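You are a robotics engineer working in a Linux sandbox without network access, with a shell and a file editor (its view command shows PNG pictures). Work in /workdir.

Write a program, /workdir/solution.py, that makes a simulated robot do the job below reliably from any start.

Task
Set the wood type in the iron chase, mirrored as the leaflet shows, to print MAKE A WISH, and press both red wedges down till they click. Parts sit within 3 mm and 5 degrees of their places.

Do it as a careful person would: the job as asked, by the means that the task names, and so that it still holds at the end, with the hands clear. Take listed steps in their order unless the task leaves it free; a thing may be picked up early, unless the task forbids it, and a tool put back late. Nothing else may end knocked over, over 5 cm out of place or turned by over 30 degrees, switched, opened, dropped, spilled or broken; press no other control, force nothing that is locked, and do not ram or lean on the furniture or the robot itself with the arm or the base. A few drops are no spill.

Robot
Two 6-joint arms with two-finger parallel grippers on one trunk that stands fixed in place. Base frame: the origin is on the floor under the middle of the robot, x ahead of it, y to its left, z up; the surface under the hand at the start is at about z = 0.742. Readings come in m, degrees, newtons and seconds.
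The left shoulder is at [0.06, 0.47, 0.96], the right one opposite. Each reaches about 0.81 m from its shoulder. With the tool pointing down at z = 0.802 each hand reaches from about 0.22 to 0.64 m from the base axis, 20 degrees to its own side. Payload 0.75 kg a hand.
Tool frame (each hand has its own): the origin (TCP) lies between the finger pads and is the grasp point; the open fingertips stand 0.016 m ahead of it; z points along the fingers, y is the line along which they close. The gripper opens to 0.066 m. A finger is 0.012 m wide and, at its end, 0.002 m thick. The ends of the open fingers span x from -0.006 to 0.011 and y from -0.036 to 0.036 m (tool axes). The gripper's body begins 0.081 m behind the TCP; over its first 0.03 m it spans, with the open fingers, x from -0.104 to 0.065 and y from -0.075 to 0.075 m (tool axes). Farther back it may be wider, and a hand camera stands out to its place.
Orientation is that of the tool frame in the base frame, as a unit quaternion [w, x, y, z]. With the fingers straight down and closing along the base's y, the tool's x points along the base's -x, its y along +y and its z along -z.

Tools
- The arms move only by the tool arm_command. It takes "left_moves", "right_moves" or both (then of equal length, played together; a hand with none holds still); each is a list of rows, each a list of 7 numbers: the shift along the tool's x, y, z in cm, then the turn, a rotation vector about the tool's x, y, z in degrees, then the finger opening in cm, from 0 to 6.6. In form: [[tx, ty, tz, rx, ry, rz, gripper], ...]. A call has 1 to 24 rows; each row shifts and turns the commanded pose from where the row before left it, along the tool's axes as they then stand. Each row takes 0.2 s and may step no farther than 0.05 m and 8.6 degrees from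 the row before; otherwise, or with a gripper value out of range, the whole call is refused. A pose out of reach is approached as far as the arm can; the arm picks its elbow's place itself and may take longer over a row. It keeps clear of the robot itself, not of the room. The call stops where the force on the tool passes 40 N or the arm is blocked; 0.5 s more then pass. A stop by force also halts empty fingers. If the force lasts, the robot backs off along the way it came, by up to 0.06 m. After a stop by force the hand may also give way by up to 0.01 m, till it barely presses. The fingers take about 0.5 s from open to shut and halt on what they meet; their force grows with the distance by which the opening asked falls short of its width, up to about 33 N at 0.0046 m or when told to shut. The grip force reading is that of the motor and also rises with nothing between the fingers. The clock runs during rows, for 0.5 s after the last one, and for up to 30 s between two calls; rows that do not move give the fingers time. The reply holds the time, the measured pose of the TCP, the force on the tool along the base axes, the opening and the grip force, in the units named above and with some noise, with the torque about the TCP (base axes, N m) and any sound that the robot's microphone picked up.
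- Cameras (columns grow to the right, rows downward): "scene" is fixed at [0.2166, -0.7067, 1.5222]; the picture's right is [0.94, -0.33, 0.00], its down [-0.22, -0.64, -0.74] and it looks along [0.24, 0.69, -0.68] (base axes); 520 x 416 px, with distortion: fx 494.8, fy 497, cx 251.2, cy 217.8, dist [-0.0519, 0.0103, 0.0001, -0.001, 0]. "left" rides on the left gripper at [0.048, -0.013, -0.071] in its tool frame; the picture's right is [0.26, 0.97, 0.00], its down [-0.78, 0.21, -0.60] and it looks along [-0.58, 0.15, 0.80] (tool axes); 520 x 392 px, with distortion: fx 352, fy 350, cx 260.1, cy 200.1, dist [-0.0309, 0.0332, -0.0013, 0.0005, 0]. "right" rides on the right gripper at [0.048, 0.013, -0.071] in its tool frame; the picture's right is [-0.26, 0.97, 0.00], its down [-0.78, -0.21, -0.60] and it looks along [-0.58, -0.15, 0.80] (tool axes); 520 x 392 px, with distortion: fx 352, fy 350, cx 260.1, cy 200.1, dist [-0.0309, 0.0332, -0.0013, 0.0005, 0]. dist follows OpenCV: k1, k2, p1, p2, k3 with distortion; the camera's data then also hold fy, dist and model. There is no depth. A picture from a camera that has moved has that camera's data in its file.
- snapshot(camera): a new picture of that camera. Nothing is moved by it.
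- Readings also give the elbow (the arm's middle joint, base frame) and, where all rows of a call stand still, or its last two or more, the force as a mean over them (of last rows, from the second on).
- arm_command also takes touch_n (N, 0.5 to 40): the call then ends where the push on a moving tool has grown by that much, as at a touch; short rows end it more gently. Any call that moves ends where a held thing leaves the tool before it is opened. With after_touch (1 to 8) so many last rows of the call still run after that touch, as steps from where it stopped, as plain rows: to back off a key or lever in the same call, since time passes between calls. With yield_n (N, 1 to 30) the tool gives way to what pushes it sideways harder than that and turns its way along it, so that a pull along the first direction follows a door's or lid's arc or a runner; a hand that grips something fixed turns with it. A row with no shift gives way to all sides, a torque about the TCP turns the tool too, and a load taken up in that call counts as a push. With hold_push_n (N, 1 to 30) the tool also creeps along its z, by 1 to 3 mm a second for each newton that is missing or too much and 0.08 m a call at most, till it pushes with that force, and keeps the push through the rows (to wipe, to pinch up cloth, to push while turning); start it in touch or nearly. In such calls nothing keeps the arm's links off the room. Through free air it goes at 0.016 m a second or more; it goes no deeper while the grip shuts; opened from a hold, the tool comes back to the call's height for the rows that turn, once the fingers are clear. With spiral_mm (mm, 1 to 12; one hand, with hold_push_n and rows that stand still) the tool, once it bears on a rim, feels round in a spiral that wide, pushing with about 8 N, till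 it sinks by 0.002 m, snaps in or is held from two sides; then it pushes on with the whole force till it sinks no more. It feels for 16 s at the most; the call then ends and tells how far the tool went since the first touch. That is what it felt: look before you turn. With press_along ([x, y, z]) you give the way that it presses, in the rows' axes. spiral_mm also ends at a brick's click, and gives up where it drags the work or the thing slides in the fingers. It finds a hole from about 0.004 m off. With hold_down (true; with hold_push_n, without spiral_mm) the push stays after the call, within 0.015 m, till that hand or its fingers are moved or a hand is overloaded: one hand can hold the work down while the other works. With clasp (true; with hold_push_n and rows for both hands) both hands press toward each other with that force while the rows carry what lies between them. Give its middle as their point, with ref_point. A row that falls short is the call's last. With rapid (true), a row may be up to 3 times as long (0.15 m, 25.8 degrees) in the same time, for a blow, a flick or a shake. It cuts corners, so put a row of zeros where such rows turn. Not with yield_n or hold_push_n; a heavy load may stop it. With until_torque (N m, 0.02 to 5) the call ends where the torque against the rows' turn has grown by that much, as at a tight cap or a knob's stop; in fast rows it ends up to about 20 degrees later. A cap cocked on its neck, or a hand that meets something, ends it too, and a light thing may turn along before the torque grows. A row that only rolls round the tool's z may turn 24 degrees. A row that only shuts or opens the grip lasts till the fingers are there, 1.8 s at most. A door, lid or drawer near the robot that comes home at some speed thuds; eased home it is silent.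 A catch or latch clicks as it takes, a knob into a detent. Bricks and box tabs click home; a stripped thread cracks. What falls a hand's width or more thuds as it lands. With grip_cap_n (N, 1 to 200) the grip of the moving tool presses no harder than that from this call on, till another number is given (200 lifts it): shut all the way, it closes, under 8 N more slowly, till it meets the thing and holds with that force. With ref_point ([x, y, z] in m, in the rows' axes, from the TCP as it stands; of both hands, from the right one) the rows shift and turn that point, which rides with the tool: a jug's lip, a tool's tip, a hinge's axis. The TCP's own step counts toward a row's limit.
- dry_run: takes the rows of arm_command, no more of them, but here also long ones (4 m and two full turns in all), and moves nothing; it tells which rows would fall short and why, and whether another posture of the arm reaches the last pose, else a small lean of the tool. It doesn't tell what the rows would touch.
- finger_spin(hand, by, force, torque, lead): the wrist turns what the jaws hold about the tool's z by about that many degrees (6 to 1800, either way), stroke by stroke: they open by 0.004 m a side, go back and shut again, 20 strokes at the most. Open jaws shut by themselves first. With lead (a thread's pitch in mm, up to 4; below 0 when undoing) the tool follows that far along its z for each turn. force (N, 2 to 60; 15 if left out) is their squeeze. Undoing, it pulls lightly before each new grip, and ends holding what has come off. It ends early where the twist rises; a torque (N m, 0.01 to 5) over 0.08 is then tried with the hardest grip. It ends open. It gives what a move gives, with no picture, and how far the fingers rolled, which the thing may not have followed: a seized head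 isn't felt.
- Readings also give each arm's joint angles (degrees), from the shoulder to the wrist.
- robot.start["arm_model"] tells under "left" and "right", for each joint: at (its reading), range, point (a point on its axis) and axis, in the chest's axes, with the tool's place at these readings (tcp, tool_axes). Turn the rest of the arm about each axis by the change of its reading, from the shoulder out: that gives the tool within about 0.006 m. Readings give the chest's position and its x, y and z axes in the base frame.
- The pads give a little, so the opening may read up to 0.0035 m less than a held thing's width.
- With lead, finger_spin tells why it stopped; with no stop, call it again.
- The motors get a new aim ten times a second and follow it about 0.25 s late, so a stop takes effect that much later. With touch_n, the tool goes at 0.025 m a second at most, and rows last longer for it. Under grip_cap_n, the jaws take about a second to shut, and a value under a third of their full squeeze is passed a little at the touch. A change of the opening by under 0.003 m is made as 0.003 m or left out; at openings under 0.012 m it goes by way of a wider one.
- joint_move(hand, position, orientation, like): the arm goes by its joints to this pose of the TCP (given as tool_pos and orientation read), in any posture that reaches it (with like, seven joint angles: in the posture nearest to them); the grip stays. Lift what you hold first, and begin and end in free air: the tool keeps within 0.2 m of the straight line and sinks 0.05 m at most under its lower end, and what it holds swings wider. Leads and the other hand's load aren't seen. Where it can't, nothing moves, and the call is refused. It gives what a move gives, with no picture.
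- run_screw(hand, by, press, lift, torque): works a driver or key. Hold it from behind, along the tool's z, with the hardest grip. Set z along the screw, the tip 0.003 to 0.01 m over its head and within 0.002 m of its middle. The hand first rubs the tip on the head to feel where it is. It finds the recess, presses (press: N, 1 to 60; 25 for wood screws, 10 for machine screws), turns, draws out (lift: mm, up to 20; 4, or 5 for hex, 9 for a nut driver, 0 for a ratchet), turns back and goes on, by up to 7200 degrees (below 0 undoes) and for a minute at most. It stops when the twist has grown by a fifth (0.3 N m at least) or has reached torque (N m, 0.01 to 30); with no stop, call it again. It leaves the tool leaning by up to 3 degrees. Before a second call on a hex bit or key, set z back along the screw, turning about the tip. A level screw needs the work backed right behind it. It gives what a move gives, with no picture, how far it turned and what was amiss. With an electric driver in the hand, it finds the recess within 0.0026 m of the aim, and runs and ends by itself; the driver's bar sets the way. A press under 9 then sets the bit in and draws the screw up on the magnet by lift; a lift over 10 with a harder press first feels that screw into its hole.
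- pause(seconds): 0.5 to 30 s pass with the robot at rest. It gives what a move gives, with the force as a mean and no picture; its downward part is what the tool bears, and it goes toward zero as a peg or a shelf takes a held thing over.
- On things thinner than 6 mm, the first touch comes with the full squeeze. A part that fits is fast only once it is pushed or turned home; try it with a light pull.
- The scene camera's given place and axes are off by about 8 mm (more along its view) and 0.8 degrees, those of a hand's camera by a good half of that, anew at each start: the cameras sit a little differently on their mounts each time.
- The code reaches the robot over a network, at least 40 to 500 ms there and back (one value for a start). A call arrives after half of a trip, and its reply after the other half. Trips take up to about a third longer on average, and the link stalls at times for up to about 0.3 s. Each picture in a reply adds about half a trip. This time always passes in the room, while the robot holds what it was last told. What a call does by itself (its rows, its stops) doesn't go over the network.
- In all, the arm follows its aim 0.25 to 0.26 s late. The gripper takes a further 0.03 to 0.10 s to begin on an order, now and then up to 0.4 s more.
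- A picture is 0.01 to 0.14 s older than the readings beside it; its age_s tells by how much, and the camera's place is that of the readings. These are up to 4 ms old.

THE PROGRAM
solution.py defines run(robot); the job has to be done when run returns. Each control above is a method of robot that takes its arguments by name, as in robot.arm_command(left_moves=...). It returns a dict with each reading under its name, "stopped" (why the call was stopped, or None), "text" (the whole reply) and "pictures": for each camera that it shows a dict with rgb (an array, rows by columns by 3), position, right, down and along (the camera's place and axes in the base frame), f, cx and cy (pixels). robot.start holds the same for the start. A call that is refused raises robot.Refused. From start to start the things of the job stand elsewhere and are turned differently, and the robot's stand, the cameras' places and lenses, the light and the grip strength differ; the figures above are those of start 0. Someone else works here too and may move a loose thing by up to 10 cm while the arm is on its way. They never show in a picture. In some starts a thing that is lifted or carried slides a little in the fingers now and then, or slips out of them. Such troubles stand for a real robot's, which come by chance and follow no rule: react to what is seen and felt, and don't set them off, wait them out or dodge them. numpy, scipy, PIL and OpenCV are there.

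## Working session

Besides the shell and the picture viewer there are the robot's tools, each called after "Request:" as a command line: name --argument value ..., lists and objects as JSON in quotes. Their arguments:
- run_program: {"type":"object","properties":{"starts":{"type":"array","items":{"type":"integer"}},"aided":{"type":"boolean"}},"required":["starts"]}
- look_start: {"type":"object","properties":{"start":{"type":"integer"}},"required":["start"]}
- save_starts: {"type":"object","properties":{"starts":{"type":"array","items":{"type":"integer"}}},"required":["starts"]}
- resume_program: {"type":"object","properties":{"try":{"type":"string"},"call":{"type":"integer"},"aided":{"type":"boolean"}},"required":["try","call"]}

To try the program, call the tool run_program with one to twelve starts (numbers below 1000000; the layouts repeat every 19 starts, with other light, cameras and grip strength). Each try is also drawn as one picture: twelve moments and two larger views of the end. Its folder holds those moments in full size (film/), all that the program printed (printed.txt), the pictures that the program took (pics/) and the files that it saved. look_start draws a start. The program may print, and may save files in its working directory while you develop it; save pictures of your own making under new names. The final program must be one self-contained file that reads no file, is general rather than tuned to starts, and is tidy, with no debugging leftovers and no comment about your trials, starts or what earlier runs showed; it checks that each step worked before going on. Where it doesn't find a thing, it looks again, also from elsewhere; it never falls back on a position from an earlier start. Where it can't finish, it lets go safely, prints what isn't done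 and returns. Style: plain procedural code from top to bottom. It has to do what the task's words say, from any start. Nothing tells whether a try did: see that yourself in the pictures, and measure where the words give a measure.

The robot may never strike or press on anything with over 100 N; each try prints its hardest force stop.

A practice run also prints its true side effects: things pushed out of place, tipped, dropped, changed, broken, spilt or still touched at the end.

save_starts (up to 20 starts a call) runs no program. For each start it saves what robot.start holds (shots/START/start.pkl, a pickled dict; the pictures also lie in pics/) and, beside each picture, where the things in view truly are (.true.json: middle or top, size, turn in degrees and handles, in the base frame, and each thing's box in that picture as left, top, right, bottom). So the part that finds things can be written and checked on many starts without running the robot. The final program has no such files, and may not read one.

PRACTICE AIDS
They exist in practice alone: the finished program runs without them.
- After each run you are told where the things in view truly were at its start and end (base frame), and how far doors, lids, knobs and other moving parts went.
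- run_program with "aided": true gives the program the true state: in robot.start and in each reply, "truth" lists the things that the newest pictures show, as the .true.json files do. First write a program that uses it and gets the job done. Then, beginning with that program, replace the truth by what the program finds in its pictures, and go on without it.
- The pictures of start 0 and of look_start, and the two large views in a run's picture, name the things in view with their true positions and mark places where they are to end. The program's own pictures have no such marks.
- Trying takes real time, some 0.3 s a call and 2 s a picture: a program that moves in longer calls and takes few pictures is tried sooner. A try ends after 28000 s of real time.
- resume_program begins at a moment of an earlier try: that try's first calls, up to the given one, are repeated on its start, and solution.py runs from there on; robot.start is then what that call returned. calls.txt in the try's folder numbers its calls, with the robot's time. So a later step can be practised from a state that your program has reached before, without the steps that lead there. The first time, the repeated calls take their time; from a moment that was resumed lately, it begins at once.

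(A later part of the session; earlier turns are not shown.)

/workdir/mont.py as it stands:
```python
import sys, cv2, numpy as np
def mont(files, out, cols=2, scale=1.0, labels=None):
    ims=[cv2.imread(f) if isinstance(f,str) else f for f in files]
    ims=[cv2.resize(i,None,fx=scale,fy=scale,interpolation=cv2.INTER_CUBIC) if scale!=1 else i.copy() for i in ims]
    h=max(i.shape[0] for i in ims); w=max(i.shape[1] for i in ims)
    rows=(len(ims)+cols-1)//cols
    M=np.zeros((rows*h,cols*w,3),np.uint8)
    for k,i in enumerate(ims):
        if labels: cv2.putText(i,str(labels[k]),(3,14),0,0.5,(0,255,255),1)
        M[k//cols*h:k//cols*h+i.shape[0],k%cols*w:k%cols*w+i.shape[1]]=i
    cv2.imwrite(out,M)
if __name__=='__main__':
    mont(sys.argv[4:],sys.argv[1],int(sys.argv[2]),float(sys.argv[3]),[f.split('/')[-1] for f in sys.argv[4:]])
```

Request:
run_program --starts '[157,176,143,144,145,146,147,148,149,150,151,152]'

```text
start 157: the program ran to its end; ended at 1126 s after 550 calls; force stops 0; side effects: none; picture: runs/025_start157/film.png
truly, at the start (base frame, m): letter m block middle [0.569, -0.146, 0.764], turned -85.0 degrees; letter a block middle [0.504, 0.009, 0.764], turned 91.0 degrees; letter k block middle [0.488, -0.105, 0.764], turned -127.0 degrees; letter e block middle [0.36, -0.246, 0.754], turned -83.0 degrees; blank spacer block middle [0.359, -0.084, 0.753], turned -20.0 degrees; letter a block middle [0.569, -0.208, 0.764], turned -85.0 degrees; star block middle [0.498, -0.312, 0.754], turned -14.0 degrees; letter w block middle [0.374, -0.146, 0.754], turned 131.0 degrees; letter i block middle [0.43, -0.053, 0.764], turned 72.0 degrees; letter s block middle [0.569, -0.022, 0.764], turned -91.0 degrees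; letter h block middle [0.374, 0.015, 0.754], turned 27.0 degrees; exclamation mark block middle [0.569, -0.084, 0.764], turned 92.0 degrees; red wedge middle [0.451, -0.162, 0.76], turned 85.0 degrees; red wedge middle [0.515, -0.19, 0.76], turned -58.0 degrees; iron chase middle [0.524, 0.185, 0.75], turned -90.0 degrees; type tray middle [0.504, -0.115, 0.75], turned -90.0 degrees
truly, at the end (base frame, m): letter m block middle [0.553, 0.119, 0.758], turned -90.0 degrees; letter a block middle [0.553, 0.237, 0.758], turned -89.0 degrees; letter k block middle [0.553, 0.175, 0.758], turned -90.0 degrees; letter e block middle [0.553, 0.199, 0.758], turned -90.0 degrees; blank spacer block middle [0.553, 0.217, 0.757], turned -90.0 degrees; letter a block middle [0.553, 0.149, 0.758], turned -90.0 degrees; star block middle [0.496, 0.12, 0.758], turned -90.0 degrees; letter w block middle [0.496, 0.157, 0.758], turned -90.0 degrees; letter i block middle [0.496, 0.181, 0.758], turned 90.0 degrees; letter s block middle [0.495, 0.199, 0.758], turned -90.0 degrees; letter h block middle [0.496, 0.224, 0.758], turned -90.0 degrees; exclamation mark block middle [0.496, 0.243, 0.758], turned -90.0 degrees; red wedge middle [0.553, 0.259, 0.761], turned -89.0 degrees; red wedge middle [0.496, 0.259, 0.761], turned 89.0 degrees; folded blue t-shirt middle [0.469, 0.47, 0.773], turned -89.0 degrees; folded blue t-shirt middle [0.479, 0.474, 0.752], turned -91.0 degrees

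start 176: the program ran to its end; ended at 1209 s after 559 calls; force stops 0; side effects: none; picture: runs/025_start176/film.png
truly, at the start (base frame, m): letter m block middle [0.569, -0.146, 0.764], turned -85.0 degrees; letter a block middle [0.504, 0.009, 0.764], turned 91.0 degrees; letter k block middle [0.488, -0.105, 0.764], turned -127.0 degrees; letter e block middle [0.36, -0.246, 0.754], turned -83.0 degrees; blank spacer block middle [0.359, -0.084, 0.753], turned -20.0 degrees; letter a block middle [0.569, -0.208, 0.764], turned -85.0 degrees; star block middle [0.498, -0.312, 0.754], turned -14.0 degrees; letter w block middle [0.374, -0.146, 0.754], turned 131.0 degrees; letter i block middle [0.43, -0.053, 0.764], turned 72.0 degrees; letter s block middle [0.569, -0.022, 0.764], turned -91.0 degrees; letter h block middle [0.374, 0.015, 0.754], turned 27.0 degrees; exclamation mark block middle [0.569, -0.084, 0.764], turned 92.0 degrees; red wedge middle [0.451, -0.162, 0.76], turned 85.0 degrees; red wedge middle [0.515, -0.19, 0.76], turned -58.0 degrees; purple album page middle [0.574, -0.455, 0.756], turned -90.0 degrees; type tray middle [0.504, -0.115, 0.75], turned -90.0 degrees
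truly, at the end (base frame, m): letter m block middle [0.553, 0.119, 0.758], turned -90.0 degrees; letter a block middle [0.553, 0.237, 0.758], turned -90.0 degrees; letter k block middle [0.553, 0.175, 0.758], turned -90.0 degrees; letter e block middle [0.553, 0.199, 0.758], turned -90.0 degrees; blank spacer block middle [0.553, 0.217, 0.757], turned -90.0 degrees; letter a block middle [0.553, 0.149, 0.758], turned -90.0 degrees; star block middle [0.496, 0.12, 0.758], turned -90.0 degrees; letter w block middle [0.496, 0.157, 0.758], turned -90.0 degrees; letter i block middle [0.496, 0.181, 0.758], turned 90.0 degrees; letter s block middle [0.496, 0.199, 0.758], turned -90.0 degrees; letter h block middle [0.496, 0.224, 0.758], turned -90.0 degrees; exclamation mark block middle [0.496, 0.243, 0.758], turned -90.0 degrees; red wedge middle [0.553, 0.259, 0.761], turned -90.0 degrees; red wedge middle [0.496, 0.259, 0.761], turned 90.0 degrees; purple album page middle [0.574, -0.455, 0.756], turned -90.0 degrees; iron chase middle [0.524, 0.185, 0.75], turned -90.0 degrees

start 143: the program ran to its end; ended at 1101 s after 555 calls; force stops 0; side effects: none; picture: runs/025_start143/film.png
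truly, at the start (base frame, m): letter m block middle [0.519, -0.146, 0.764], turned -85.0 degrees; letter a block middle [0.454, 0.009, 0.764], turned 91.0 degrees; letter k block middle [0.434, -0.309, 0.754], turned 138.0 degrees; letter e block middle [0.457, -0.254, 0.764], turned 153.0 degrees; blank spacer block middle [0.384, -0.194, 0.763], turned -108.0 degrees; letter a block middle [0.519, -0.208, 0.764], turned -85.0 degrees; star block middle [0.306, -0.23, 0.754], turned -32.0 degrees; letter w block middle [0.315, -0.05, 0.754], turned 132.0 degrees; letter i block middle [0.312, -0.172, 0.754], turned 141.0 degrees; letter s block middle [0.519, -0.022, 0.764], turned -91.0 degrees; letter h block middle [0.33, 0.035, 0.754], turned -86.0 degrees; exclamation mark block middle [0.519, -0.084, 0.764], turned 92.0 degrees; red wedge middle [0.404, -0.148, 0.76], turned 159.0 degrees; red wedge middle [0.454, -0.143, 0.76], turned 111.0 degrees; iron chase middle [0.474, 0.185, 0.75], turned -90.0 degrees; type tray middle [0.454, -0.115, 0.75], turned -90.0 degrees
truly, at the end (base frame, m): letter m block middle [0.503, 0.118, 0.758], turned -90.0 degrees; letter a block middle [0.503, 0.148, 0.758], turned -90.0 degrees; letter k block middle [0.503, 0.175, 0.758], turned -90.0 degrees; letter e block middle [0.503, 0.199, 0.758], turned -90.0 degrees; blank spacer block middle [0.503, 0.216, 0.757], turned 90.0 degrees; letter a block middle [0.503, 0.236, 0.758], turned -90.0 degrees; star block middle [0.446, 0.12, 0.758], turned -90.0 degrees; letter w block middle [0.446, 0.156, 0.758], turned -90.0 degrees; letter i block middle [0.446, 0.181, 0.758], turned 90.0 degrees; letter s block middle [0.446, 0.199, 0.758], turned -90.0 degrees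; letter h block middle [0.446, 0.223, 0.758], turned 90.0 degrees; exclamation mark block middle [0.446, 0.243, 0.758], turned -90.0 degrees; red wedge middle [0.446, 0.259, 0.761], turned -90.0 degrees; red wedge middle [0.503, 0.259, 0.761], turned 90.0 degrees; folded blue t-shirt middle [0.419, 0.47, 0.773], turned -89.0 degrees; folded blue t-shirt middle [0.429, 0.474, 0.752], turned -91.0 degrees

start 144: the program ran to its end; ended at 898 s after 535 calls; force stops 0; side effects: none; picture: runs/025_start144/film.png
truly, at the start (base frame, m): letter m block middle [0.519, -0.046, 0.764], turned -85.0 degrees; letter a block middle [0.454, 0.109, 0.764], turned 91.0 degrees; letter k block middle [0.415, -0.032, 0.764], turned 167.0 degrees; letter e block middle [0.49, -0.199, 0.754], turned -4.0 degrees; blank spacer block middle [0.373, -0.026, 0.763], turned 23.0 degrees; letter a block middle [0.519, -0.108, 0.764], turned -85.0 degrees; star block middle [0.389, 0.058, 0.764], turned 4.0 degrees; letter w block middle [0.313, -0.109, 0.754], turned -67.0 degrees; letter i block middle [0.462, -0.011, 0.764], turned -153.0 degrees; letter s block middle [0.519, 0.078, 0.764], turned -91.0 degrees; letter h block middle [0.344, 0.183, 0.754], turned -55.0 degrees; exclamation mark block middle [0.519, 0.016, 0.764], turned 92.0 degrees; red wedge middle [0.449, -0.206, 0.75], turned -70.0 degrees; red wedge middle [0.323, 0.011, 0.75], turned -22.0 degrees; type tray middle [0.454, -0.015, 0.75], turned -90.0 degrees; purple album page middle [0.524, -0.355, 0.756], turned -90.0 degrees
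truly, at the end (base frame, m): letter m block middle [0.502, 0.219, 0.758], turned -90.0 degrees; letter a block middle [0.503, 0.249, 0.758], turned -90.0 degrees; letter k block middle [0.503, 0.275, 0.758], turned -90.0 degrees; letter e block middle [0.503, 0.299, 0.758], turned -90.0 degrees; blank spacer block middle [0.502, 0.317, 0.757], turned -90.0 degrees; letter a block middle [0.502, 0.337, 0.758], turned -90.0 degrees; star block middle [0.446, 0.22, 0.758], turned -90.0 degrees; letter w block middle [0.445, 0.257, 0.758], turned -90.0 degrees; letter i block middle [0.445, 0.281, 0.758], turned -90.0 degrees; letter s block middle [0.446, 0.299, 0.758], turned -90.0 degrees; letter h block middle [0.445, 0.324, 0.758], turned -90.0 degrees; exclamation mark block middle [0.445, 0.343, 0.758], turned -90.0 degrees; red wedge middle [0.445, 0.359, 0.761], turned -90.0 degrees; red wedge middle [0.502, 0.359, 0.761], turned 89.0 degrees; folded blue t-shirt middle [0.419, 0.57, 0.773], turned -89.0 degrees; iron chase middle [0.474, 0.285, 0.75], turned -90.0 degrees

start 145: the program ran to its end; ended at 1037 s after 524 calls; force stops 0; side effects: none; picture: runs/025_start145/film.png
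truly, at the start (base frame, m): letter m block middle [0.519, -0.096, 0.764], turned -85.0 degrees; letter a block middle [0.454, 0.059, 0.764], turned 91.0 degrees; letter k block middle [0.341, -0.256, 0.754], turned -172.0 degrees; letter e block middle [0.383, -0.063, 0.764], turned -79.0 degrees; blank spacer block middle [0.313, -0.001, 0.753], turned -119.0 degrees; letter a block middle [0.519, -0.158, 0.764], turned -85.0 degrees; star block middle [0.453, -0.177, 0.764], turned 111.0 degrees; letter w block middle [0.464, -0.034, 0.764], turned -122.0 degrees; letter i block middle [0.299, -0.088, 0.754], turned 45.0 degrees; letter s block middle [0.519, 0.028, 0.764], turned -91.0 degrees; letter h block middle [0.341, 0.136, 0.754], turned 173.0 degrees; exclamation mark block middle [0.519, -0.034, 0.764], turned 92.0 degrees; red wedge middle [0.39, -0.203, 0.76], turned 69.0 degrees; red wedge middle [0.326, -0.154, 0.75], turned -130.0 degrees; iron chase middle [0.474, 0.235, 0.75], turned -90.0 degrees; type tray middle [0.454, -0.065, 0.75], turned -90.0 degrees
truly, at the end (base frame, m): letter m block middle [0.503, 0.169, 0.758], turned -90.0 degrees; letter a block middle [0.503, 0.199, 0.758], turned -90.0 degrees; letter k block middle [0.503, 0.225, 0.758], turned -90.0 degrees; letter e block middle [0.503, 0.249, 0.758], turned -90.0 degrees; blank spacer block middle [0.503, 0.267, 0.757], turned -90.0 degrees; letter a block middle [0.503, 0.287, 0.758], turned -90.0 degrees; star block middle [0.446, 0.171, 0.758], turned -90.0 degrees; letter w block middle [0.446, 0.207, 0.758], turned -90.0 degrees; letter i block middle [0.446, 0.232, 0.758], turned 90.0 degrees; letter s block middle [0.446, 0.25, 0.758], turned -90.0 degrees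; letter h block middle [0.446, 0.274, 0.758], turned 90.0 degrees; exclamation mark block middle [0.446, 0.294, 0.758], turned -90.0 degrees; red wedge middle [0.503, 0.309, 0.761], turned -90.0 degrees; red wedge middle [0.446, 0.31, 0.761], turned -90.0 degrees; folded blue t-shirt middle [0.419, 0.52, 0.773], turned -89.0 degrees; purple album page middle [0.524, -0.405, 0.756], turned -90.0 degrees

start 146: the program ran to its end; ended at 1220 s after 626 calls; force stops 0; side effects: none; picture: runs/025_start146/film.png
truly, at the start (base frame, m): letter m block middle [0.569, -0.046, 0.764], turned -85.0 degrees; letter a block middle [0.504, 0.109, 0.764], turned 91.0 degrees; letter k block middle [0.361, -0.142, 0.754], turned 122.0 degrees; letter e block middle [0.515, -0.21, 0.754], turned -122.0 degrees; blank spacer block middle [0.371, 0.064, 0.753], turned -102.0 degrees; letter a block middle [0.569, -0.108, 0.764], turned -85.0 degrees; star block middle [0.439, -0.077, 0.764], turned -86.0 degrees; letter w block middle [0.352, -0.073, 0.754], turned 134.0 degrees; letter i block middle [0.503, -0.102, 0.764], turned -143.0 degrees; letter s block middle [0.569, 0.078, 0.764], turned -91.0 degrees; letter h block middle [0.45, 0.12, 0.764], turned -179.0 degrees; exclamation mark block middle [0.569, 0.016, 0.764], turned 92.0 degrees; red wedge middle [0.539, -0.154, 0.76], turned -85.0 degrees; red wedge middle [0.462, -0.205, 0.75], turned -73.0 degrees; type tray middle [0.504, -0.015, 0.75], turned -90.0 degrees; purple album page middle [0.574, -0.355, 0.756], turned -90.0 degrees
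truly, at the end (base frame, m): letter m block middle [0.553, 0.219, 0.758], turned -90.0 degrees; letter a block middle [0.553, 0.249, 0.758], turned -90.0 degrees; letter k block middle [0.553, 0.275, 0.758], turned -90.0 degrees; letter e block middle [0.552, 0.299, 0.758], turned -90.0 degrees; blank spacer block middle [0.553, 0.317, 0.757], turned -90.0 degrees; letter a block middle [0.553, 0.337, 0.758], turned -90.0 degrees; star block middle [0.495, 0.22, 0.758], turned -90.0 degrees; letter w block middle [0.495, 0.257, 0.758], turned -90.0 degrees; letter i block middle [0.496, 0.281, 0.758], turned 90.0 degrees; letter s block middle [0.496, 0.299, 0.758], turned -90.0 degrees; letter h block middle [0.495, 0.324, 0.758], turned 90.0 degrees; exclamation mark block middle [0.495, 0.343, 0.758], turned -90.0 degrees; red wedge middle [0.495, 0.359, 0.761], turned -90.0 degrees; red wedge middle [0.552, 0.359, 0.761], turned 90.0 degrees; folded blue t-shirt middle [0.469, 0.57, 0.773], turned -89.0 degrees; folded blue t-shirt middle [0.479, 0.574, 0.752], turned -91.0 degrees

start 147: the program ran to its end; ended at 938 s after 559 calls; force stops 0; side effects: none; picture: runs/025_start147/film.png
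truly, at the start (base frame, m): letter m block middle [0.519, -0.096, 0.764], turned -85.0 degrees; letter a block middle [0.454, 0.059, 0.764], turned 91.0 degrees; letter k block middle [0.318, -0.238, 0.754], turned -87.0 degrees; letter e block middle [0.292, -0.087, 0.754], turned 169.0 degrees; blank spacer block middle [0.389, -0.007, 0.763], turned 21.0 degrees; letter a block middle [0.519, -0.158, 0.764], turned -85.0 degrees; star block middle [0.419, -0.165, 0.764], turned -174.0 degrees; letter w block middle [0.424, -0.253, 0.754], turned 157.0 degrees; letter i block middle [0.364, -0.257, 0.754], turned 158.0 degrees; letter s block middle [0.519, 0.028, 0.764], turned -91.0 degrees; letter h block middle [0.389, 0.059, 0.764], turned -90.0 degrees; exclamation mark block middle [0.519, -0.034, 0.764], turned 92.0 degrees; red wedge middle [0.325, 0.005, 0.75], turned 13.0 degrees; red wedge middle [0.441, -0.045, 0.76], turned 138.0 degrees; type tray middle [0.454, -0.065, 0.75], turned -90.0 degrees; iron chase middle [0.474, 0.235, 0.75], turned -90.0 degrees
truly, at the end (base frame, m): letter m block middle [0.503, 0.169, 0.758], turned -90.0 degrees; letter a block middle [0.503, 0.199, 0.758], turned -90.0 degrees; letter k block middle [0.503, 0.225, 0.758], turned -90.0 degrees; letter e block middle [0.503, 0.249, 0.758], turned -90.0 degrees; blank spacer block middle [0.503, 0.267, 0.757], turned -90.0 degrees; letter a block middle [0.503, 0.287, 0.758], turned -90.0 degrees; star block middle [0.446, 0.17, 0.758], turned -90.0 degrees; letter w block middle [0.446, 0.207, 0.758], turned -90.0 degrees; letter i block middle [0.446, 0.231, 0.758], turned -90.0 degrees; letter s block middle [0.446, 0.249, 0.758], turned -90.0 degrees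; letter h block middle [0.446, 0.274, 0.758], turned 90.0 degrees; exclamation mark block middle [0.445, 0.294, 0.758], turned -90.0 degrees; red wedge middle [0.503, 0.309, 0.761], turned -90.0 degrees; red wedge middle [0.446, 0.309, 0.761], turned -90.0 degrees; folded blue t-shirt middle [0.419, 0.52, 0.773], turned -89.0 degrees; folded blue t-shirt middle [0.429, 0.524, 0.752], turned -91.0 degrees

start 148: the program ran to its end; ended at 1252 s after 638 calls; force stops 0; side effects: none; picture: runs/025_start148/film.png
truly, at the start (base frame, m): letter m block middle [0.519, -0.146, 0.764], turned -85.0 degrees; letter a block middle [0.454, 0.009, 0.764], turned 91.0 degrees; letter k block middle [0.492, -0.314, 0.754], turned 86.0 degrees; letter e block middle [0.428, -0.051, 0.764], turned 176.0 degrees; blank spacer block middle [0.298, -0.222, 0.753], turned 138.0 degrees; letter a block middle [0.519, -0.208, 0.764], turned -85.0 degrees; star block middle [0.405, -0.119, 0.764], turned -89.0 degrees; letter w block middle [0.438, -0.306, 0.754], turned -60.0 degrees; letter i block middle [0.467, -0.211, 0.764], turned 27.0 degrees; letter s block middle [0.519, -0.022, 0.764], turned -91.0 degrees; letter h block middle [0.389, 0.009, 0.764], turned -90.0 degrees; exclamation mark block middle [0.519, -0.084, 0.764], turned 92.0 degrees; red wedge middle [0.312, -0.152, 0.75], turned 155.0 degrees; red wedge middle [0.321, -0.074, 0.75], turned -47.0 degrees; type tray middle [0.454, -0.115, 0.75], turned -90.0 degrees; iron chase middle [0.474, 0.185, 0.75], turned -90.0 degrees
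truly, at the end (base frame, m): letter m block middle [0.503, 0.119, 0.758], turned -90.0 degrees; letter a block middle [0.503, 0.149, 0.758], turned -90.0 degrees; letter k block middle [0.503, 0.175, 0.758], turned -90.0 degrees; letter e block middle [0.503, 0.199, 0.758], turned -90.0 degrees; blank spacer block middle [0.502, 0.217, 0.757], turned -90.0 degrees; letter a block middle [0.502, 0.237, 0.758], turned -90.0 degrees; star block middle [0.446, 0.12, 0.758], turned -90.0 degrees; letter w block middle [0.445, 0.157, 0.758], turned -90.0 degrees; letter i block middle [0.446, 0.181, 0.758], turned -90.0 degrees; letter s block middle [0.446, 0.199, 0.758], turned 90.0 degrees; letter h block middle [0.445, 0.224, 0.758], turned -90.0 degrees; exclamation mark block middle [0.445, 0.244, 0.758], turned -90.0 degrees; red wedge middle [0.446, 0.259, 0.761], turned 90.0 degrees; red wedge middle [0.503, 0.259, 0.761], turned 90.0 degrees; folded blue t-shirt middle [0.419, 0.47, 0.773], turned -89.0 degrees; folded blue t-shirt middle [0.429, 0.474, 0.752], turned -91.0 degrees

start 149: the program ran to its end; ended at 952 s after 534 calls; force stops 0; side effects: none; picture: runs/025_start149/film.png
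truly, at the start (base frame, m): letter m block middle [0.519, -0.046, 0.764], turned -85.0 degrees; letter a block middle [0.454, 0.109, 0.764], turned 91.0 degrees; letter k block middle [0.32, -0.148, 0.754], turned 51.0 degrees; letter e block middle [0.326, -0.031, 0.754], turned -162.0 degrees; blank spacer block middle [0.409, 0.034, 0.763], turned 104.0 degrees; letter a block middle [0.519, -0.108, 0.764], turned -85.0 degrees; star block middle [0.457, -0.21, 0.754], turned -73.0 degrees; letter w block middle [0.299, 0.033, 0.754], turned 51.0 degrees; letter i block middle [0.329, -0.2, 0.754], turned -136.0 degrees; letter s block middle [0.519, 0.078, 0.764], turned -91.0 degrees; letter h block middle [0.353, 0.188, 0.754], turned 117.0 degrees; exclamation mark block middle [0.519, 0.016, 0.764], turned 92.0 degrees; red wedge middle [0.398, -0.024, 0.76], turned 90.0 degrees; red wedge middle [0.412, -0.15, 0.76], turned -95.0 degrees; type tray middle [0.454, -0.015, 0.75], turned -90.0 degrees; iron chase middle [0.474, 0.285, 0.75], turned -90.0 degrees
truly, at the end (base frame, m): letter m block middle [0.503, 0.219, 0.758], turned -90.0 degrees; letter a block middle [0.503, 0.249, 0.758], turned -90.0 degrees; letter k block middle [0.503, 0.276, 0.758], turned -90.0 degrees; letter e block middle [0.502, 0.3, 0.758], turned -90.0 degrees; blank spacer block middle [0.502, 0.317, 0.757], turned 90.0 degrees; letter a block middle [0.503, 0.337, 0.758], turned -90.0 degrees; star block middle [0.446, 0.22, 0.758], turned -90.0 degrees; letter w block middle [0.446, 0.257, 0.758], turned -90.0 degrees; letter i block middle [0.446, 0.281, 0.758], turned 90.0 degrees; letter s block middle [0.446, 0.299, 0.758], turned -90.0 degrees; letter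 h block middle [0.445, 0.324, 0.758], turned 90.0 degrees; exclamation mark block middle [0.446, 0.344, 0.758], turned -89.0 degrees; red wedge middle [0.502, 0.36, 0.761], turned -90.0 degrees; red wedge middle [0.445, 0.359, 0.761], turned -91.0 degrees; folded blue t-shirt middle [0.419, 0.57, 0.773], turned -89.0 degrees; iron chase middle [0.474, 0.285, 0.75], turned -90.0 degrees

start 150: the program ran to its end; ended at 985 s after 536 calls; force stops 0; side effects: none; picture: runs/025_start150/film.png
truly, at the start (base frame, m): letter m block middle [0.519, -0.046, 0.764], turned -85.0 degrees; letter a block middle [0.454, 0.109, 0.764], turned 91.0 degrees; letter k block middle [0.436, -0.06, 0.764], turned -89.0 degrees; letter e block middle [0.461, -0.21, 0.754], turned -22.0 degrees; blank spacer block middle [0.454, 0.047, 0.763], turned -93.0 degrees; letter a block middle [0.519, -0.108, 0.764], turned -85.0 degrees; star block middle [0.401, 0.041, 0.764], turned -169.0 degrees; letter w block middle [0.306, 0.035, 0.754], turned -133.0 degrees; letter i block middle [0.335, -0.1, 0.754], turned -150.0 degrees; letter s block middle [0.519, 0.078, 0.764], turned -91.0 degrees; letter h block middle [0.375, 0.119, 0.764], turned 34.0 degrees; exclamation mark block middle [0.519, 0.016, 0.764], turned 92.0 degrees; red wedge middle [0.444, -0.017, 0.76], turned 0.0 degrees; red wedge middle [0.435, -0.147, 0.76], turned 166.0 degrees; type tray middle [0.454, -0.015, 0.75], turned -90.0 degrees; iron chase middle [0.474, 0.285, 0.75], turned -90.0 degrees
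truly, at the end (base frame, m): letter m block middle [0.503, 0.218, 0.758], turned -90.0 degrees; letter a block middle [0.504, 0.248, 0.758], turned -90.0 degrees; letter k block middle [0.504, 0.275, 0.758], turned -90.0 degrees; letter e block middle [0.503, 0.299, 0.758], turned -90.0 degrees; blank spacer block middle [0.504, 0.316, 0.757], turned -90.0 degrees; letter a block middle [0.503, 0.337, 0.758], turned -90.0 degrees; star block middle [0.446, 0.22, 0.758], turned -90.0 degrees; letter w block middle [0.446, 0.257, 0.758], turned -90.0 degrees; letter i block middle [0.446, 0.281, 0.758], turned 90.0 degrees; letter s block middle [0.447, 0.299, 0.758], turned -90.0 degrees; letter h block middle [0.447, 0.324, 0.758], turned 90.0 degrees; exclamation mark block middle [0.447, 0.343, 0.758], turned -90.0 degrees; red wedge middle [0.504, 0.359, 0.761], turned -91.0 degrees; red wedge middle [0.447, 0.359, 0.761], turned -91.0 degrees; folded blue t-shirt middle [0.419, 0.57, 0.773], turned -89.0 degrees; iron chase middle [0.475, 0.285, 0.75], turned -90.0 degrees

start 151: the program ran to its end; ended at 1090 s after 648 calls; force stops 0; side effects: none; picture: runs/025_start151/film.png
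truly, at the start (base frame, m): letter m block middle [0.519, -0.196, 0.764], turned -85.0 degrees; letter a block middle [0.454, -0.041, 0.764], turned 91.0 degrees; letter k block middle [0.376, -0.17, 0.764], turned -86.0 degrees; letter e block middle [0.467, -0.241, 0.764], turned 136.0 degrees; blank spacer block middle [0.391, -0.078, 0.763], turned -84.0 degrees; letter a block middle [0.519, -0.258, 0.764], turned -85.0 degrees; star block middle [0.315, -0.091, 0.754], turned 36.0 degrees; letter w block middle [0.302, -0.159, 0.754], turned -42.0 degrees; letter i block middle [0.324, -0.244, 0.754], turned 173.0 degrees; letter s block middle [0.519, -0.072, 0.764], turned -91.0 degrees; letter h block middle [0.352, 0.043, 0.754], turned 159.0 degrees; exclamation mark block middle [0.519, -0.134, 0.764], turned 92.0 degrees; red wedge middle [0.295, -0.312, 0.75], turned 116.0 degrees; red wedge middle [0.376, -0.238, 0.76], turned 163.0 degrees; iron chase middle [0.474, 0.135, 0.75], turned -90.0 degrees; type tray middle [0.454, -0.165, 0.75], turned -90.0 degrees
truly, at the end (base frame, m): letter m block middle [0.503, 0.069, 0.758], turned -90.0 degrees; letter a block middle [0.503, 0.099, 0.758], turned -90.0 degrees; letter k block middle [0.503, 0.125, 0.758], turned -90.0 degrees; letter e block middle [0.503, 0.149, 0.758], turned -90.0 degrees; blank spacer block middle [0.503, 0.167, 0.757], turned -90.0 degrees; letter a block middle [0.503, 0.187, 0.758], turned -90.0 degrees; star block middle [0.446, 0.07, 0.758], turned -90.0 degrees; letter w block middle [0.446, 0.107, 0.758], turned -90.0 degrees; letter i block middle [0.446, 0.131, 0.758], turned 90.0 degrees; letter s block middle [0.446, 0.149, 0.758], turned -90.0 degrees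; letter h block middle [0.446, 0.174, 0.758], turned 90.0 degrees; exclamation mark block middle [0.446, 0.193, 0.758], turned -90.0 degrees; red wedge middle [0.446, 0.209, 0.761], turned -90.0 degrees; red wedge middle [0.503, 0.209, 0.761], turned 89.0 degrees; folded blue t-shirt middle [0.419, 0.42, 0.773], turned -89.0 degrees; folded blue t-shirt middle [0.429, 0.424, 0.752], turned -91.0 degrees
Trying again, as the left hand does not get to its place

start 152: the program ran to its end; ended at 1289 s after 637 calls; force stops 0; side effects: none; picture: runs/025_start152/film.png
truly, at the start (base frame, m): letter m block middle [0.508, -0.158, 0.764], turned -17.0 degrees; letter a block middle [0.454, 0.009, 0.764], turned 91.0 degrees; letter k block middle [0.379, -0.254, 0.764], turned -69.0 degrees; letter e block middle [0.403, -0.122, 0.764], turned -15.0 degrees; blank spacer block middle [0.46, -0.306, 0.753], turned 98.0 degrees; letter a block middle [0.519, -0.208, 0.764], turned -85.0 degrees; star block middle [0.321, -0.051, 0.754], turned 21.0 degrees; letter w block middle [0.454, -0.115, 0.764], turned -95.0 degrees; letter i block middle [0.297, -0.271, 0.754], turned -146.0 degrees; letter s block middle [0.519, -0.022, 0.764], turned -91.0 degrees; letter h block middle [0.389, 0.009, 0.764], turned -90.0 degrees; exclamation mark block middle [0.519, -0.084, 0.764], turned 92.0 degrees; red wedge middle [0.324, -0.106, 0.75], turned 74.0 degrees; red wedge middle [0.503, -0.315, 0.75], turned -90.0 degrees; type tray middle [0.454, -0.115, 0.75], turned -90.0 degrees; iron chase middle [0.474, 0.185, 0.75], turned -90.0 degrees
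truly, at the end (base frame, m): letter m block middle [0.503, 0.119, 0.758], turned -90.0 degrees; letter a block middle [0.503, 0.149, 0.758], turned -90.0 degrees; letter k block middle [0.503, 0.175, 0.758], turned -90.0 degrees; letter e block middle [0.502, 0.199, 0.758], turned -90.0 degrees; blank spacer block middle [0.503, 0.217, 0.757], turned -90.0 degrees; letter a block middle [0.503, 0.237, 0.758], turned -90.0 degrees; star block middle [0.446, 0.12, 0.758], turned -90.0 degrees; letter w block middle [0.446, 0.157, 0.758], turned -90.0 degrees; letter i block middle [0.446, 0.181, 0.758], turned 90.0 degrees; letter s block middle [0.446, 0.199, 0.758], turned 90.0 degrees; letter h block middle [0.445, 0.224, 0.758], turned -90.0 degrees; exclamation mark block middle [0.446, 0.243, 0.758], turned -90.0 degrees; red wedge middle [0.502, 0.259, 0.761], turned 90.0 degrees; red wedge middle [0.445, 0.259, 0.761], turned 90.0 degrees; folded blue t-shirt middle [0.419, 0.47, 0.773], turned -89.0 degrees; folded blue t-shirt middle [0.429, 0.474, 0.752], turned -91.0 degrees
```

```bash
cd /workdir && cat src/40_shapes.py | head -90; cat src/60_planning.py
```

```text
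# ---------------------------------------------------------------- shapes (mm)

def mirrored(half):
    return half + [(-x, y) for x, y in half[::-1] if x]


def doubled(half):
    return half + [(-x, -y) for x, y in half]


def ring(radii, middle):
    angles = np.arange(len(radii)) * 2 * np.pi / len(radii)
    return list(zip(-np.sin(angles) * radii, np.cos(angles) * radii + middle))


def rectangle(x, y, middle=0.0):
    return [(x / 2, middle - y / 2), (x / 2, middle + y / 2), (-x / 2, middle + y / 2), (-x / 2, middle - y / 2)]


# Outlines run counter-clockwise, holes clockwise.
GLYPHS = {
    'M': [mirrored([(3, -15), (8.6, 2.8), (8.6, -15), (14.5, -15), (14.5, 15), (6.5, 15), (0, -5.5)])],
    'A': [mirrored([(4, -10), (5.6, -15), (11.5, -15), (3, 15)]), [(-2.7, -5), (0, 4.9), (2.7, -5)]],
    'K': [[(11, -15), (11, 15), (5, 15), (5, 0.7), (-4.1, 15), (-11, 15), (-2.9, 2), (-11, -15), (-4.3, -15),
           (1.4, -3.5), (5, -5.4), (5, -15)]],
    'E': [[(9, -15), (9, 15), (-9, 15), (-9, 9.5), (3, 9.5), (3, 3), (-5.1, 3), (-5.1, -2.4), (3, -2.4),
           (3, -9.5), (-9, -9.5), (-9, -15)]],
    'star': [ring(np.array([16.2, 6.7] * 5), -1.3)],
    'W': [mirrored([(0, 3.4), (4.1, -15), (10, -15), (16.5, 15), (10.5, 15), (6.7, -2.3), (2.7, 15)])],
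    'I': [rectangle(6, 30)],
    'S': [doubled([(-4.6, 5.9), (-3.2, 8.8), (0, 9.3), (2.5, 8.8), (3.1, 6.2), (-8.8, -3.8), (-9.9, -7.8),
                   (-7.6, -11.7), (-3.5, -14.2), (0, -14.8), (3.9, -14.3), (7.4, -12.5), (9.5, -8.4)])],
    'H': [doubled([(4.5, -2.7), (4.5, -15), (10.5, -15), (10.5, 15), (4.5, 15), (4.5, 2.7)])],
    '!': [mirrored([(1.9, -5.4), (3.6, 15)]), ring(np.full(10, 3.6), -11.4)],
}
WIDTHS = {'M': 33, 'A': 27, 'K': 26, 'E': 22, 'spacer': 13, 'star': 36, 'W': 37, 'I': 12, 'S': 24, 'H': 25, '!': 14}
SIZES = {kind: np.array([width, 34, 21]) * MM for kind, width in WIDTHS.items()}
SIZES.update(wedge=np.array([16, 33, 30]) * MM, chase=np.array([193.4, 120, 16]) * MM,
             tray=np.array([330, 210, 16]) * MM)
RELIEF = 2 * MM
TRAY_FLOOR = 10 * MM
WEDGE_PROFILE = mirrored([(5, -15), (8, -5), (8, 15)])
STRIPE = rectangle(180, 3.2, -58.4)
LIGHT, TINT, CREASE = range(3)              # an edge is a drop in lightness, in tint, or any change of lightness


ROWS = {0.0285: ('M', 'A', 'K', 'E', 'spacer', 'A', 'wedge'), -0.0285: ('star', 'W', 'I', 'S', 'H', '!', 'wedge')}
ROW_END = 0.0823                            # from the chase's middle to a channel's end
CHANNEL = np.array([164.8, 34.6, 12]) * MM


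def slot_in_chase(middle, index):
    """What goes to this place of a row, and its pose in the chase's axes."""
    kinds = ROWS[middle]
    width, _, height = SIZES[kinds[index]]
    along = ROW_END - sum(SIZES[kind][0] for kind in kinds[:index]) - width / 2
    return kinds[index], shift(along, middle, SIZES['chase'][2] / 2 - CHANNEL[2] + height / 2)


SLOTS = [slot_in_chase(middle, index) for middle in ROWS for index in range(6)]
SLOTS += [slot_in_chase(middle, 6) for middle in ROWS]
TYPE_SLOTS, WEDGE_SLOTS = range(12), range(12, 14)


def row_of(slot):
    return SLOTS[slot][1][1, 3]


def sides(outline, height):
    """Start, end and outward normal of each side of an outline."""
    starts = np.c_[np.array(outline) * MM, np.full(len(outline), height)]
    ends = np.roll(starts, -1, 0)
    normals = np.cross(ends - starts, UP)
    return zip(starts, ends, normals / np.linalg.norm(normals, axis=1)[:, None])


def edge(start, end, darker, first, second, layer):
    """Points along an edge. It shows where both first and second face the camera."""
    length = np.linalg.norm(end - start)
    count = int(length / (1.5 * MM + length / 100)) + 1
    points = start + np.outer((np.arange(count) + 0.5) / count, end - start)
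    return np.c_[points, np.tile(np.r_[darker, first, second, layer], (count, 1))]


def creases(outline, height):
    """The edges of a convex prism, once for each of the two faces that meet there."""
    walls, lift = list(sides(outline, -height / 2)), UP * height
    for (start, end, normal), before in zip(walls, walls[-1:] + walls):


# ---------------------------------------------------------------- room to move

CELL = 2 * MM
MAP_CORNER, MAP_CELLS = np.array([-0.1, -0.9]), (550, 900)
CLUTTER = MAT + 0.068                       # assumed height of whatever lies beyond the work place
CRUISE = MAT + 0.027                        # longer ways allow for a part that has been moved unseen
STAND = np.array([(x, y, 0.843) for x in (-0.1, 0.191) for y in (-0.6, 0.6)])      # the plate under the arms
TIP = np.array([2.5 * MM, 0, FINGERTIP])    # the middle between the fingertips, in the tool's axes


def height_map(scene, without=None):
    """How high things stand, seen from above, each with a small border."""
    heights = np.full(MAP_CELLS, CLUTTER, np.float32)

    def paint(points, height):
        hull = cv2.convexHull(np.round((points[:, :2] - MAP_CORNER)[:, ::-1] / CELL * 16).astype(np.int32))
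        cv2.fillConvexPoly(heights, hull, float(height), shift=4)

    work = np.r_[corners('chase', scene['chase']), corners('tray', scene['tray'])]
    paint(np.array([(x, y) for x in (MAP_CORNER[0], work[:, 0].max() + 0.04)
                    for y in (work[:, 1].min() - 0.08, work[:, 1].max() + 0.08)]), MAT)
    for part in scene['loose']:
        paint(corners(part['kind'], part['pose'], 0.035), MAT)
    for arm in scene['arms'].values():
        paint(apply(arm['base'], STAND), STAND[0, 2])
    for kind in ('chase', 'tray'):
        paint(corners(kind, scene[kind], MM), MAT + SIZES[kind][2])
    paint(corners('tray', scene['tray'], -9 * MM), MAT + TRAY_FLOOR)
    for middle in ROWS:
        floor = np.array([(x, y, 0) for x in (-1, 1) for y in (-1, 1)]) * (CHANNEL / 2 - 3 * MM) + [0, middle, 0]
        paint(apply(scene['chase'], floor), MAT + SIZES['chase'][2] - CHANNEL[2])
    parts = scene['loose'] + list(scene['set'].values())
    boxes = [corners(part['kind'], part['pose'], 1.5 * MM) for part in parts]
    for points, part in sorted(zip(boxes, parts), key=lambda pair: pair[0][:, 2].max()):
        if part is not without:
            paint(points, points[:, 2].max())
    return heights


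def height_at(heights, points):
    cells = np.round((points[..., :2] - MAP_CORNER) / CELL).astype(int)
    return heights[np.clip(cells[..., 0], 0, MAP_CELLS[0] - 1), np.clip(cells[..., 1], 0, MAP_CELLS[1] - 1)]


def room_under(heights, poses, opening):
    """How far the hand could still sink from these poses; its body counts 7 mm early."""
    depths = np.array([0, 5, 10, 16, 24, 34, 45, 56]) * MM
    fingers = np.concatenate([finger_points(opening, sign, depths) for sign in (-1, 1)])
    outline = (-0.104, -0.115), (-0.104, -0.081), (0.034, -0.038), (0.05, -0.06), (0.065, -0.081), (0.065, -0.115)
    body = np.array([(x, y, z) for x, z in outline
                     for y in np.linspace(-1, 1, 11) * (0.075 if z < -0.08 else opening / 2 + 0.03)])
    points = apply(poses, np.r_[fingers, body])
    spare = points[..., 2] - height_at(heights, points)
    return np.minimum(spare[..., :len(fingers)].min(-1), spare[..., len(fingers):].min(-1) - 7 * MM)


def height_for(heights, poses, opening, load):
    """How much higher these poses must be to clear everything, with the load's points (tool axes)."""
    spare = room_under(heights, poses, opening).min()
    if load is not None:
        points = apply(poses, load)
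        spare = min(spare, (points[..., 2] - height_at(heights, points)).min())
    return 12 * MM - spare


def travel(scene, arm, goal):
    """Goes up, across and down to the goal, as low as is safe."""
    heights = cv2.dilate(height_map(scene), np.ones((9, 9)))
    start, load = tool(arm), None
    if arm['load']:
        ticks = np.stack(np.meshgrid(*[(-0.5, 0, 0.5)] * 3), -1).reshape(-1, 3)
        load = apply(arm['load']['pose'], ticks * SIZES[arm['load']['kind']])
    if np.linalg.norm(goal[:2, 3] - start[:2, 3]) > 0.05:
        heights = np.maximum(heights, CRUISE)
    ends = np.array([lifted(pose, max(0, height_for(heights, pose, arm['opening'], load))) for pose in (start, goal)])
    for _ in range(4):
        path = np.array([tool_at(arm, q) for q in joint_path(arm, ends, 0.012)])
        across = path[np.argmin(np.linalg.norm(path[:, :3, 3] - ends[0, :3, 3], axis=1)):]
        lack = height_for(heights, across, arm['opening'], load)
        if lack < 4 * MM:
            break
        ends[:, 2, 3] = np.maximum(ends[:, 2, 3], ends[:, 2, 3].min() + lack + 3 * MM)
    if ends[0, 2, 3] - start[2, 3] > 3 * MM:
        move(arm, ends[0], pace=0.02, still=0)
    move(arm, ends[1], pace=0.04 if load is None else 0.03)
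    if ends[1, 2, 3] > goal[2, 3]:
        move(arm, goal, pace=0.015)


# ---------------------------------------------------------------- choosing grasps

NEVER = 1e3
HANDOVER = np.array([0.32, 0.02])           # where both hands reach best


def slot_pose(scene, slot):
    return scene['chase'] @ SLOTS[slot][1]


def grasp_at(point, yaw, pitch):
    """The tool's pose in a part's axes, with the fingertips on both sides of the point."""
    return hand_pose(point, yaw, pitch) @ shift(*-TIP)


def setting_grasps(kind):
    """Grasps near the top that leave the fingers clear of the rim and of the last block."""
    width, _, height = SIZES[kind]
    point = (0, 0, height / 2 - 9 * MM) if kind == 'wedge' else (min(0, width / 2 - 9 * MM), 0, height / 2 - 8.5 * MM)
    return np.array([grasp_at(point, yaw, lean * sign) for yaw, sign in ((180, 1), (0, -1))
                     for lean in range(0, 36, 5)])


MOVING_GRASPS = np.array([rest @ grasp_at((0, 0, 0), yaw, pitch) for rest, yaws in
                          ((UPRIGHT, (0, 90, 180, 270)), (turn('x', 90), (0, 180)))
                          for yaw in yaws for pitch in range(-180, 180, 10)])


def gripped_width(kind, grasp):
    return np.abs(grasp[..., :3, 1]) @ SIZES[kind]


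def count_like(poses, others, distance):
    """For each pose, how many of the others lie within this distance and about 20 degrees of it."""
    return sum((np.linalg.norm(poses[..., :3, 3] - other[:3, 3], axis=-1) < distance)
               & (np.einsum('...ij,ij', poses[..., :3, :3], other[:3, :3]) > 2.85) for other in others)


def grasp_costs(arm, heights, kind, places, grasps, plays):
    """What each grasp costs at each place (NEVER where it cannot be), and how wide to open for it."""
    poses = places[:, None] @ grasps
    widths = np.broadcast_to(gripped_width(kind, grasps), poses.shape[:2])
    costs, openings = np.full(widths.shape, NEVER), widths + plays[0]
    lean = np.degrees(np.arccos(np.clip(-poses[..., 2, 2], -1, 1)))
    usable = (lean < 53) & (np.abs(poses[..., 2, 1]) < 0.6)
    spare = np.zeros(widths.shape)
    spare[usable] = np.minimum(margin(arm, poses[usable]), margin(arm, lifted(poses[usable], 0.04)) + 3)
    awkward = (lean / 50) ** 2 + np.clip(-poses[..., 2, 0], 0, 1) + 3 * np.abs(poses[..., 2, 1])
    for width in np.unique(widths.round(3)):
        for rank, play in enumerate(plays):
            chosen = (spare > 0) & (np.abs(widths - width) < 0.6 * MM) & (costs == NEVER)
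            chosen[chosen] = room_under(heights, poses[chosen], width + play) > 1.5 * MM
            costs[chosen] = rank * 0.6 + awkward[chosen] + 4 / (spare[chosen] + 2)
            openings[chosen] = width + play
    return costs + 2 * count_like(poses, arm['avoid'], 0.07), openings


def free_spots(scene, heights, near):
    """Level places with room around them where a part can change hands, the nearest first."""
    x, y = np.meshgrid(np.arange(-0.17, 0.06, 0.02), np.arange(-0.44, 0.02, 0.02))
    spots = np.c_[x.ravel(), y.ravel(), np.zeros(x.size)] + scene['chase'][:3, 3]
    spots[:, 2] = ground_under(scene, spots)
    around = np.array([(x, y, 0) for x in np.arange(-6, 7) for y in np.arange(-6, 7) if np.hypot(x, y) < 6.5]) * 6 * MM
    steps = np.abs(height_at(heights, spots[:, None] + around) - spots[:, 2:])
    spots = spots[steps.max(1) < MM]
    chosen = []
    for spot in spots[np.argsort(np.linalg.norm(spots[:, :2] - near, axis=1))]:
        if all(np.linalg.norm(spot - other) > 0.045 for other in chosen):
            chosen.append(spot)
    return chosen[:10]


def resting_places(scene, heights, kind, rests, near):
    return np.array([shift(*spot + UP * half_height(kind, rest)) @ turn('z', yaw) @ rest
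                     for spot in free_spots(scene, heights, near)
                     for rest in rests for yaw in range(0, 360, 30)]).reshape(-1, 4, 4)


def as_gripped(pose, higher, skew):
    """Where the fingers are aimed: higher than a part that is hemmed in, or askew, so that they turn it."""
    return nudge(pose, [0, 0, higher, 0, 0, np.radians(skew)])


def plan(scene, part, slot, higher, skew):
    """The first move on the cheapest way of a part to its slot."""
    kind, left, heights = part['kind'], scene['arms']['left'], height_map(scene, without=part)
    start = as_gripped(part['pose'], higher, skew)
    plays = np.array([14, 8]) * MM + abs(skew) * 0.35 * MM
    upright = start[2, 2] > 0.9 or (kind == 'spacer' and start[2, 2] < -0.9)
    places = np.r_[start[None], resting_places(scene, heights, kind, RESTS[:1] if upright else RESTS, HANDOVER)]
    direct = setting_grasps(kind)
    at_slot = grasp_costs(left, np.where(heights < CLUTTER - MM, MAT, heights), kind, slot[None], direct, plays)[0][0]
    direct = np.concatenate([twin @ direct for twin in twins(kind)])
    setting, set_openings = grasp_costs(left, heights, kind, places, direct, plays)
    setting += np.tile(at_slot, len(twins(kind))) + distances(places, slot)[:, None]
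    arms = list(scene['arms'].values())
    moving, openings = (np.concatenate(x, 1) for x in
                        zip(*(grasp_costs(arm, heights, kind, places, MOVING_GRASPS, plays) for arm in arms)))
    stopover = 0.5 * (np.abs(places[:, 2, 2]) < 0.9) + distances(places, start)
    stopover += 3 * count_like(places, [stop @ twin for stop in scene['stops'] for twin in twins(kind)], 0.03)
    remaining = setting.min(1)
    for _ in range(3):
        onward = moving[1:] + (remaining + stopover)[1:, None]
        via = moving + onward.min(0, initial=NEVER) + 2
        remaining = np.minimum(remaining, via.min(1))
    step = {'part': part, 'cost': remaining[0], 'slack': (higher, skew), 'final': setting[0].min() <= via[0].min()}
    if step['final'] or remaining[0] >= NEVER:
        k = np.argmin(setting[0])
        return dict(step, arm=left, grasp=direct[k], opening=set_openings[0, k], twin=twins(kind)[k // len(at_slot)])
    k = np.argmin(via[0])
    return dict(step, arm=arms[k // len(MOVING_GRASPS)], grasp=MOVING_GRASPS[k % len(MOVING_GRASPS)],
                opening=openings[0, k], to=places[1 + np.argmin(onward[:, k])])


def best_step(scene, kind, slot):
    """The next move that brings a part of this kind nearer to the slot, or None."""
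    parts = [part for part in scene['loose'] if part['kind'] == kind]
    for higher, skews in ((0, [0]), (0, [-20, 20]), (3, [0]), (0, [-35, 35]), (3, [-20, 20]), (5.5, [0])):
        steps = [plan(scene, part, slot, higher * MM, skew) for part in parts for skew in skews]
        steps = [step for step in steps if step['cost'] < NEVER]
        if steps:
            return min(steps, key=lambda step: step['cost'])
    return None


def distances(places, pose):
    return 2 * np.linalg.norm(places[:, :2, 3] - pose[:2, 3], axis=1)
```

```bash
cd /workdir && cat ends.py; python3 ends.py 2 runs/025_start*
```

```text
import sys,glob,os,cv2
from mont import mont
ims=[];L=[]
for d in sys.argv[2:]:
    fs=sorted(glob.glob(d+'/pics/*.png'),key=lambda f:int(os.path.basename(f).split('_')[0]))
    for f in fs[-int(sys.argv[1]):]: ims.append(cv2.imread(f));L.append(d.split('start')[1])
mont(ims,'v/a.png',3,labels=L)
```

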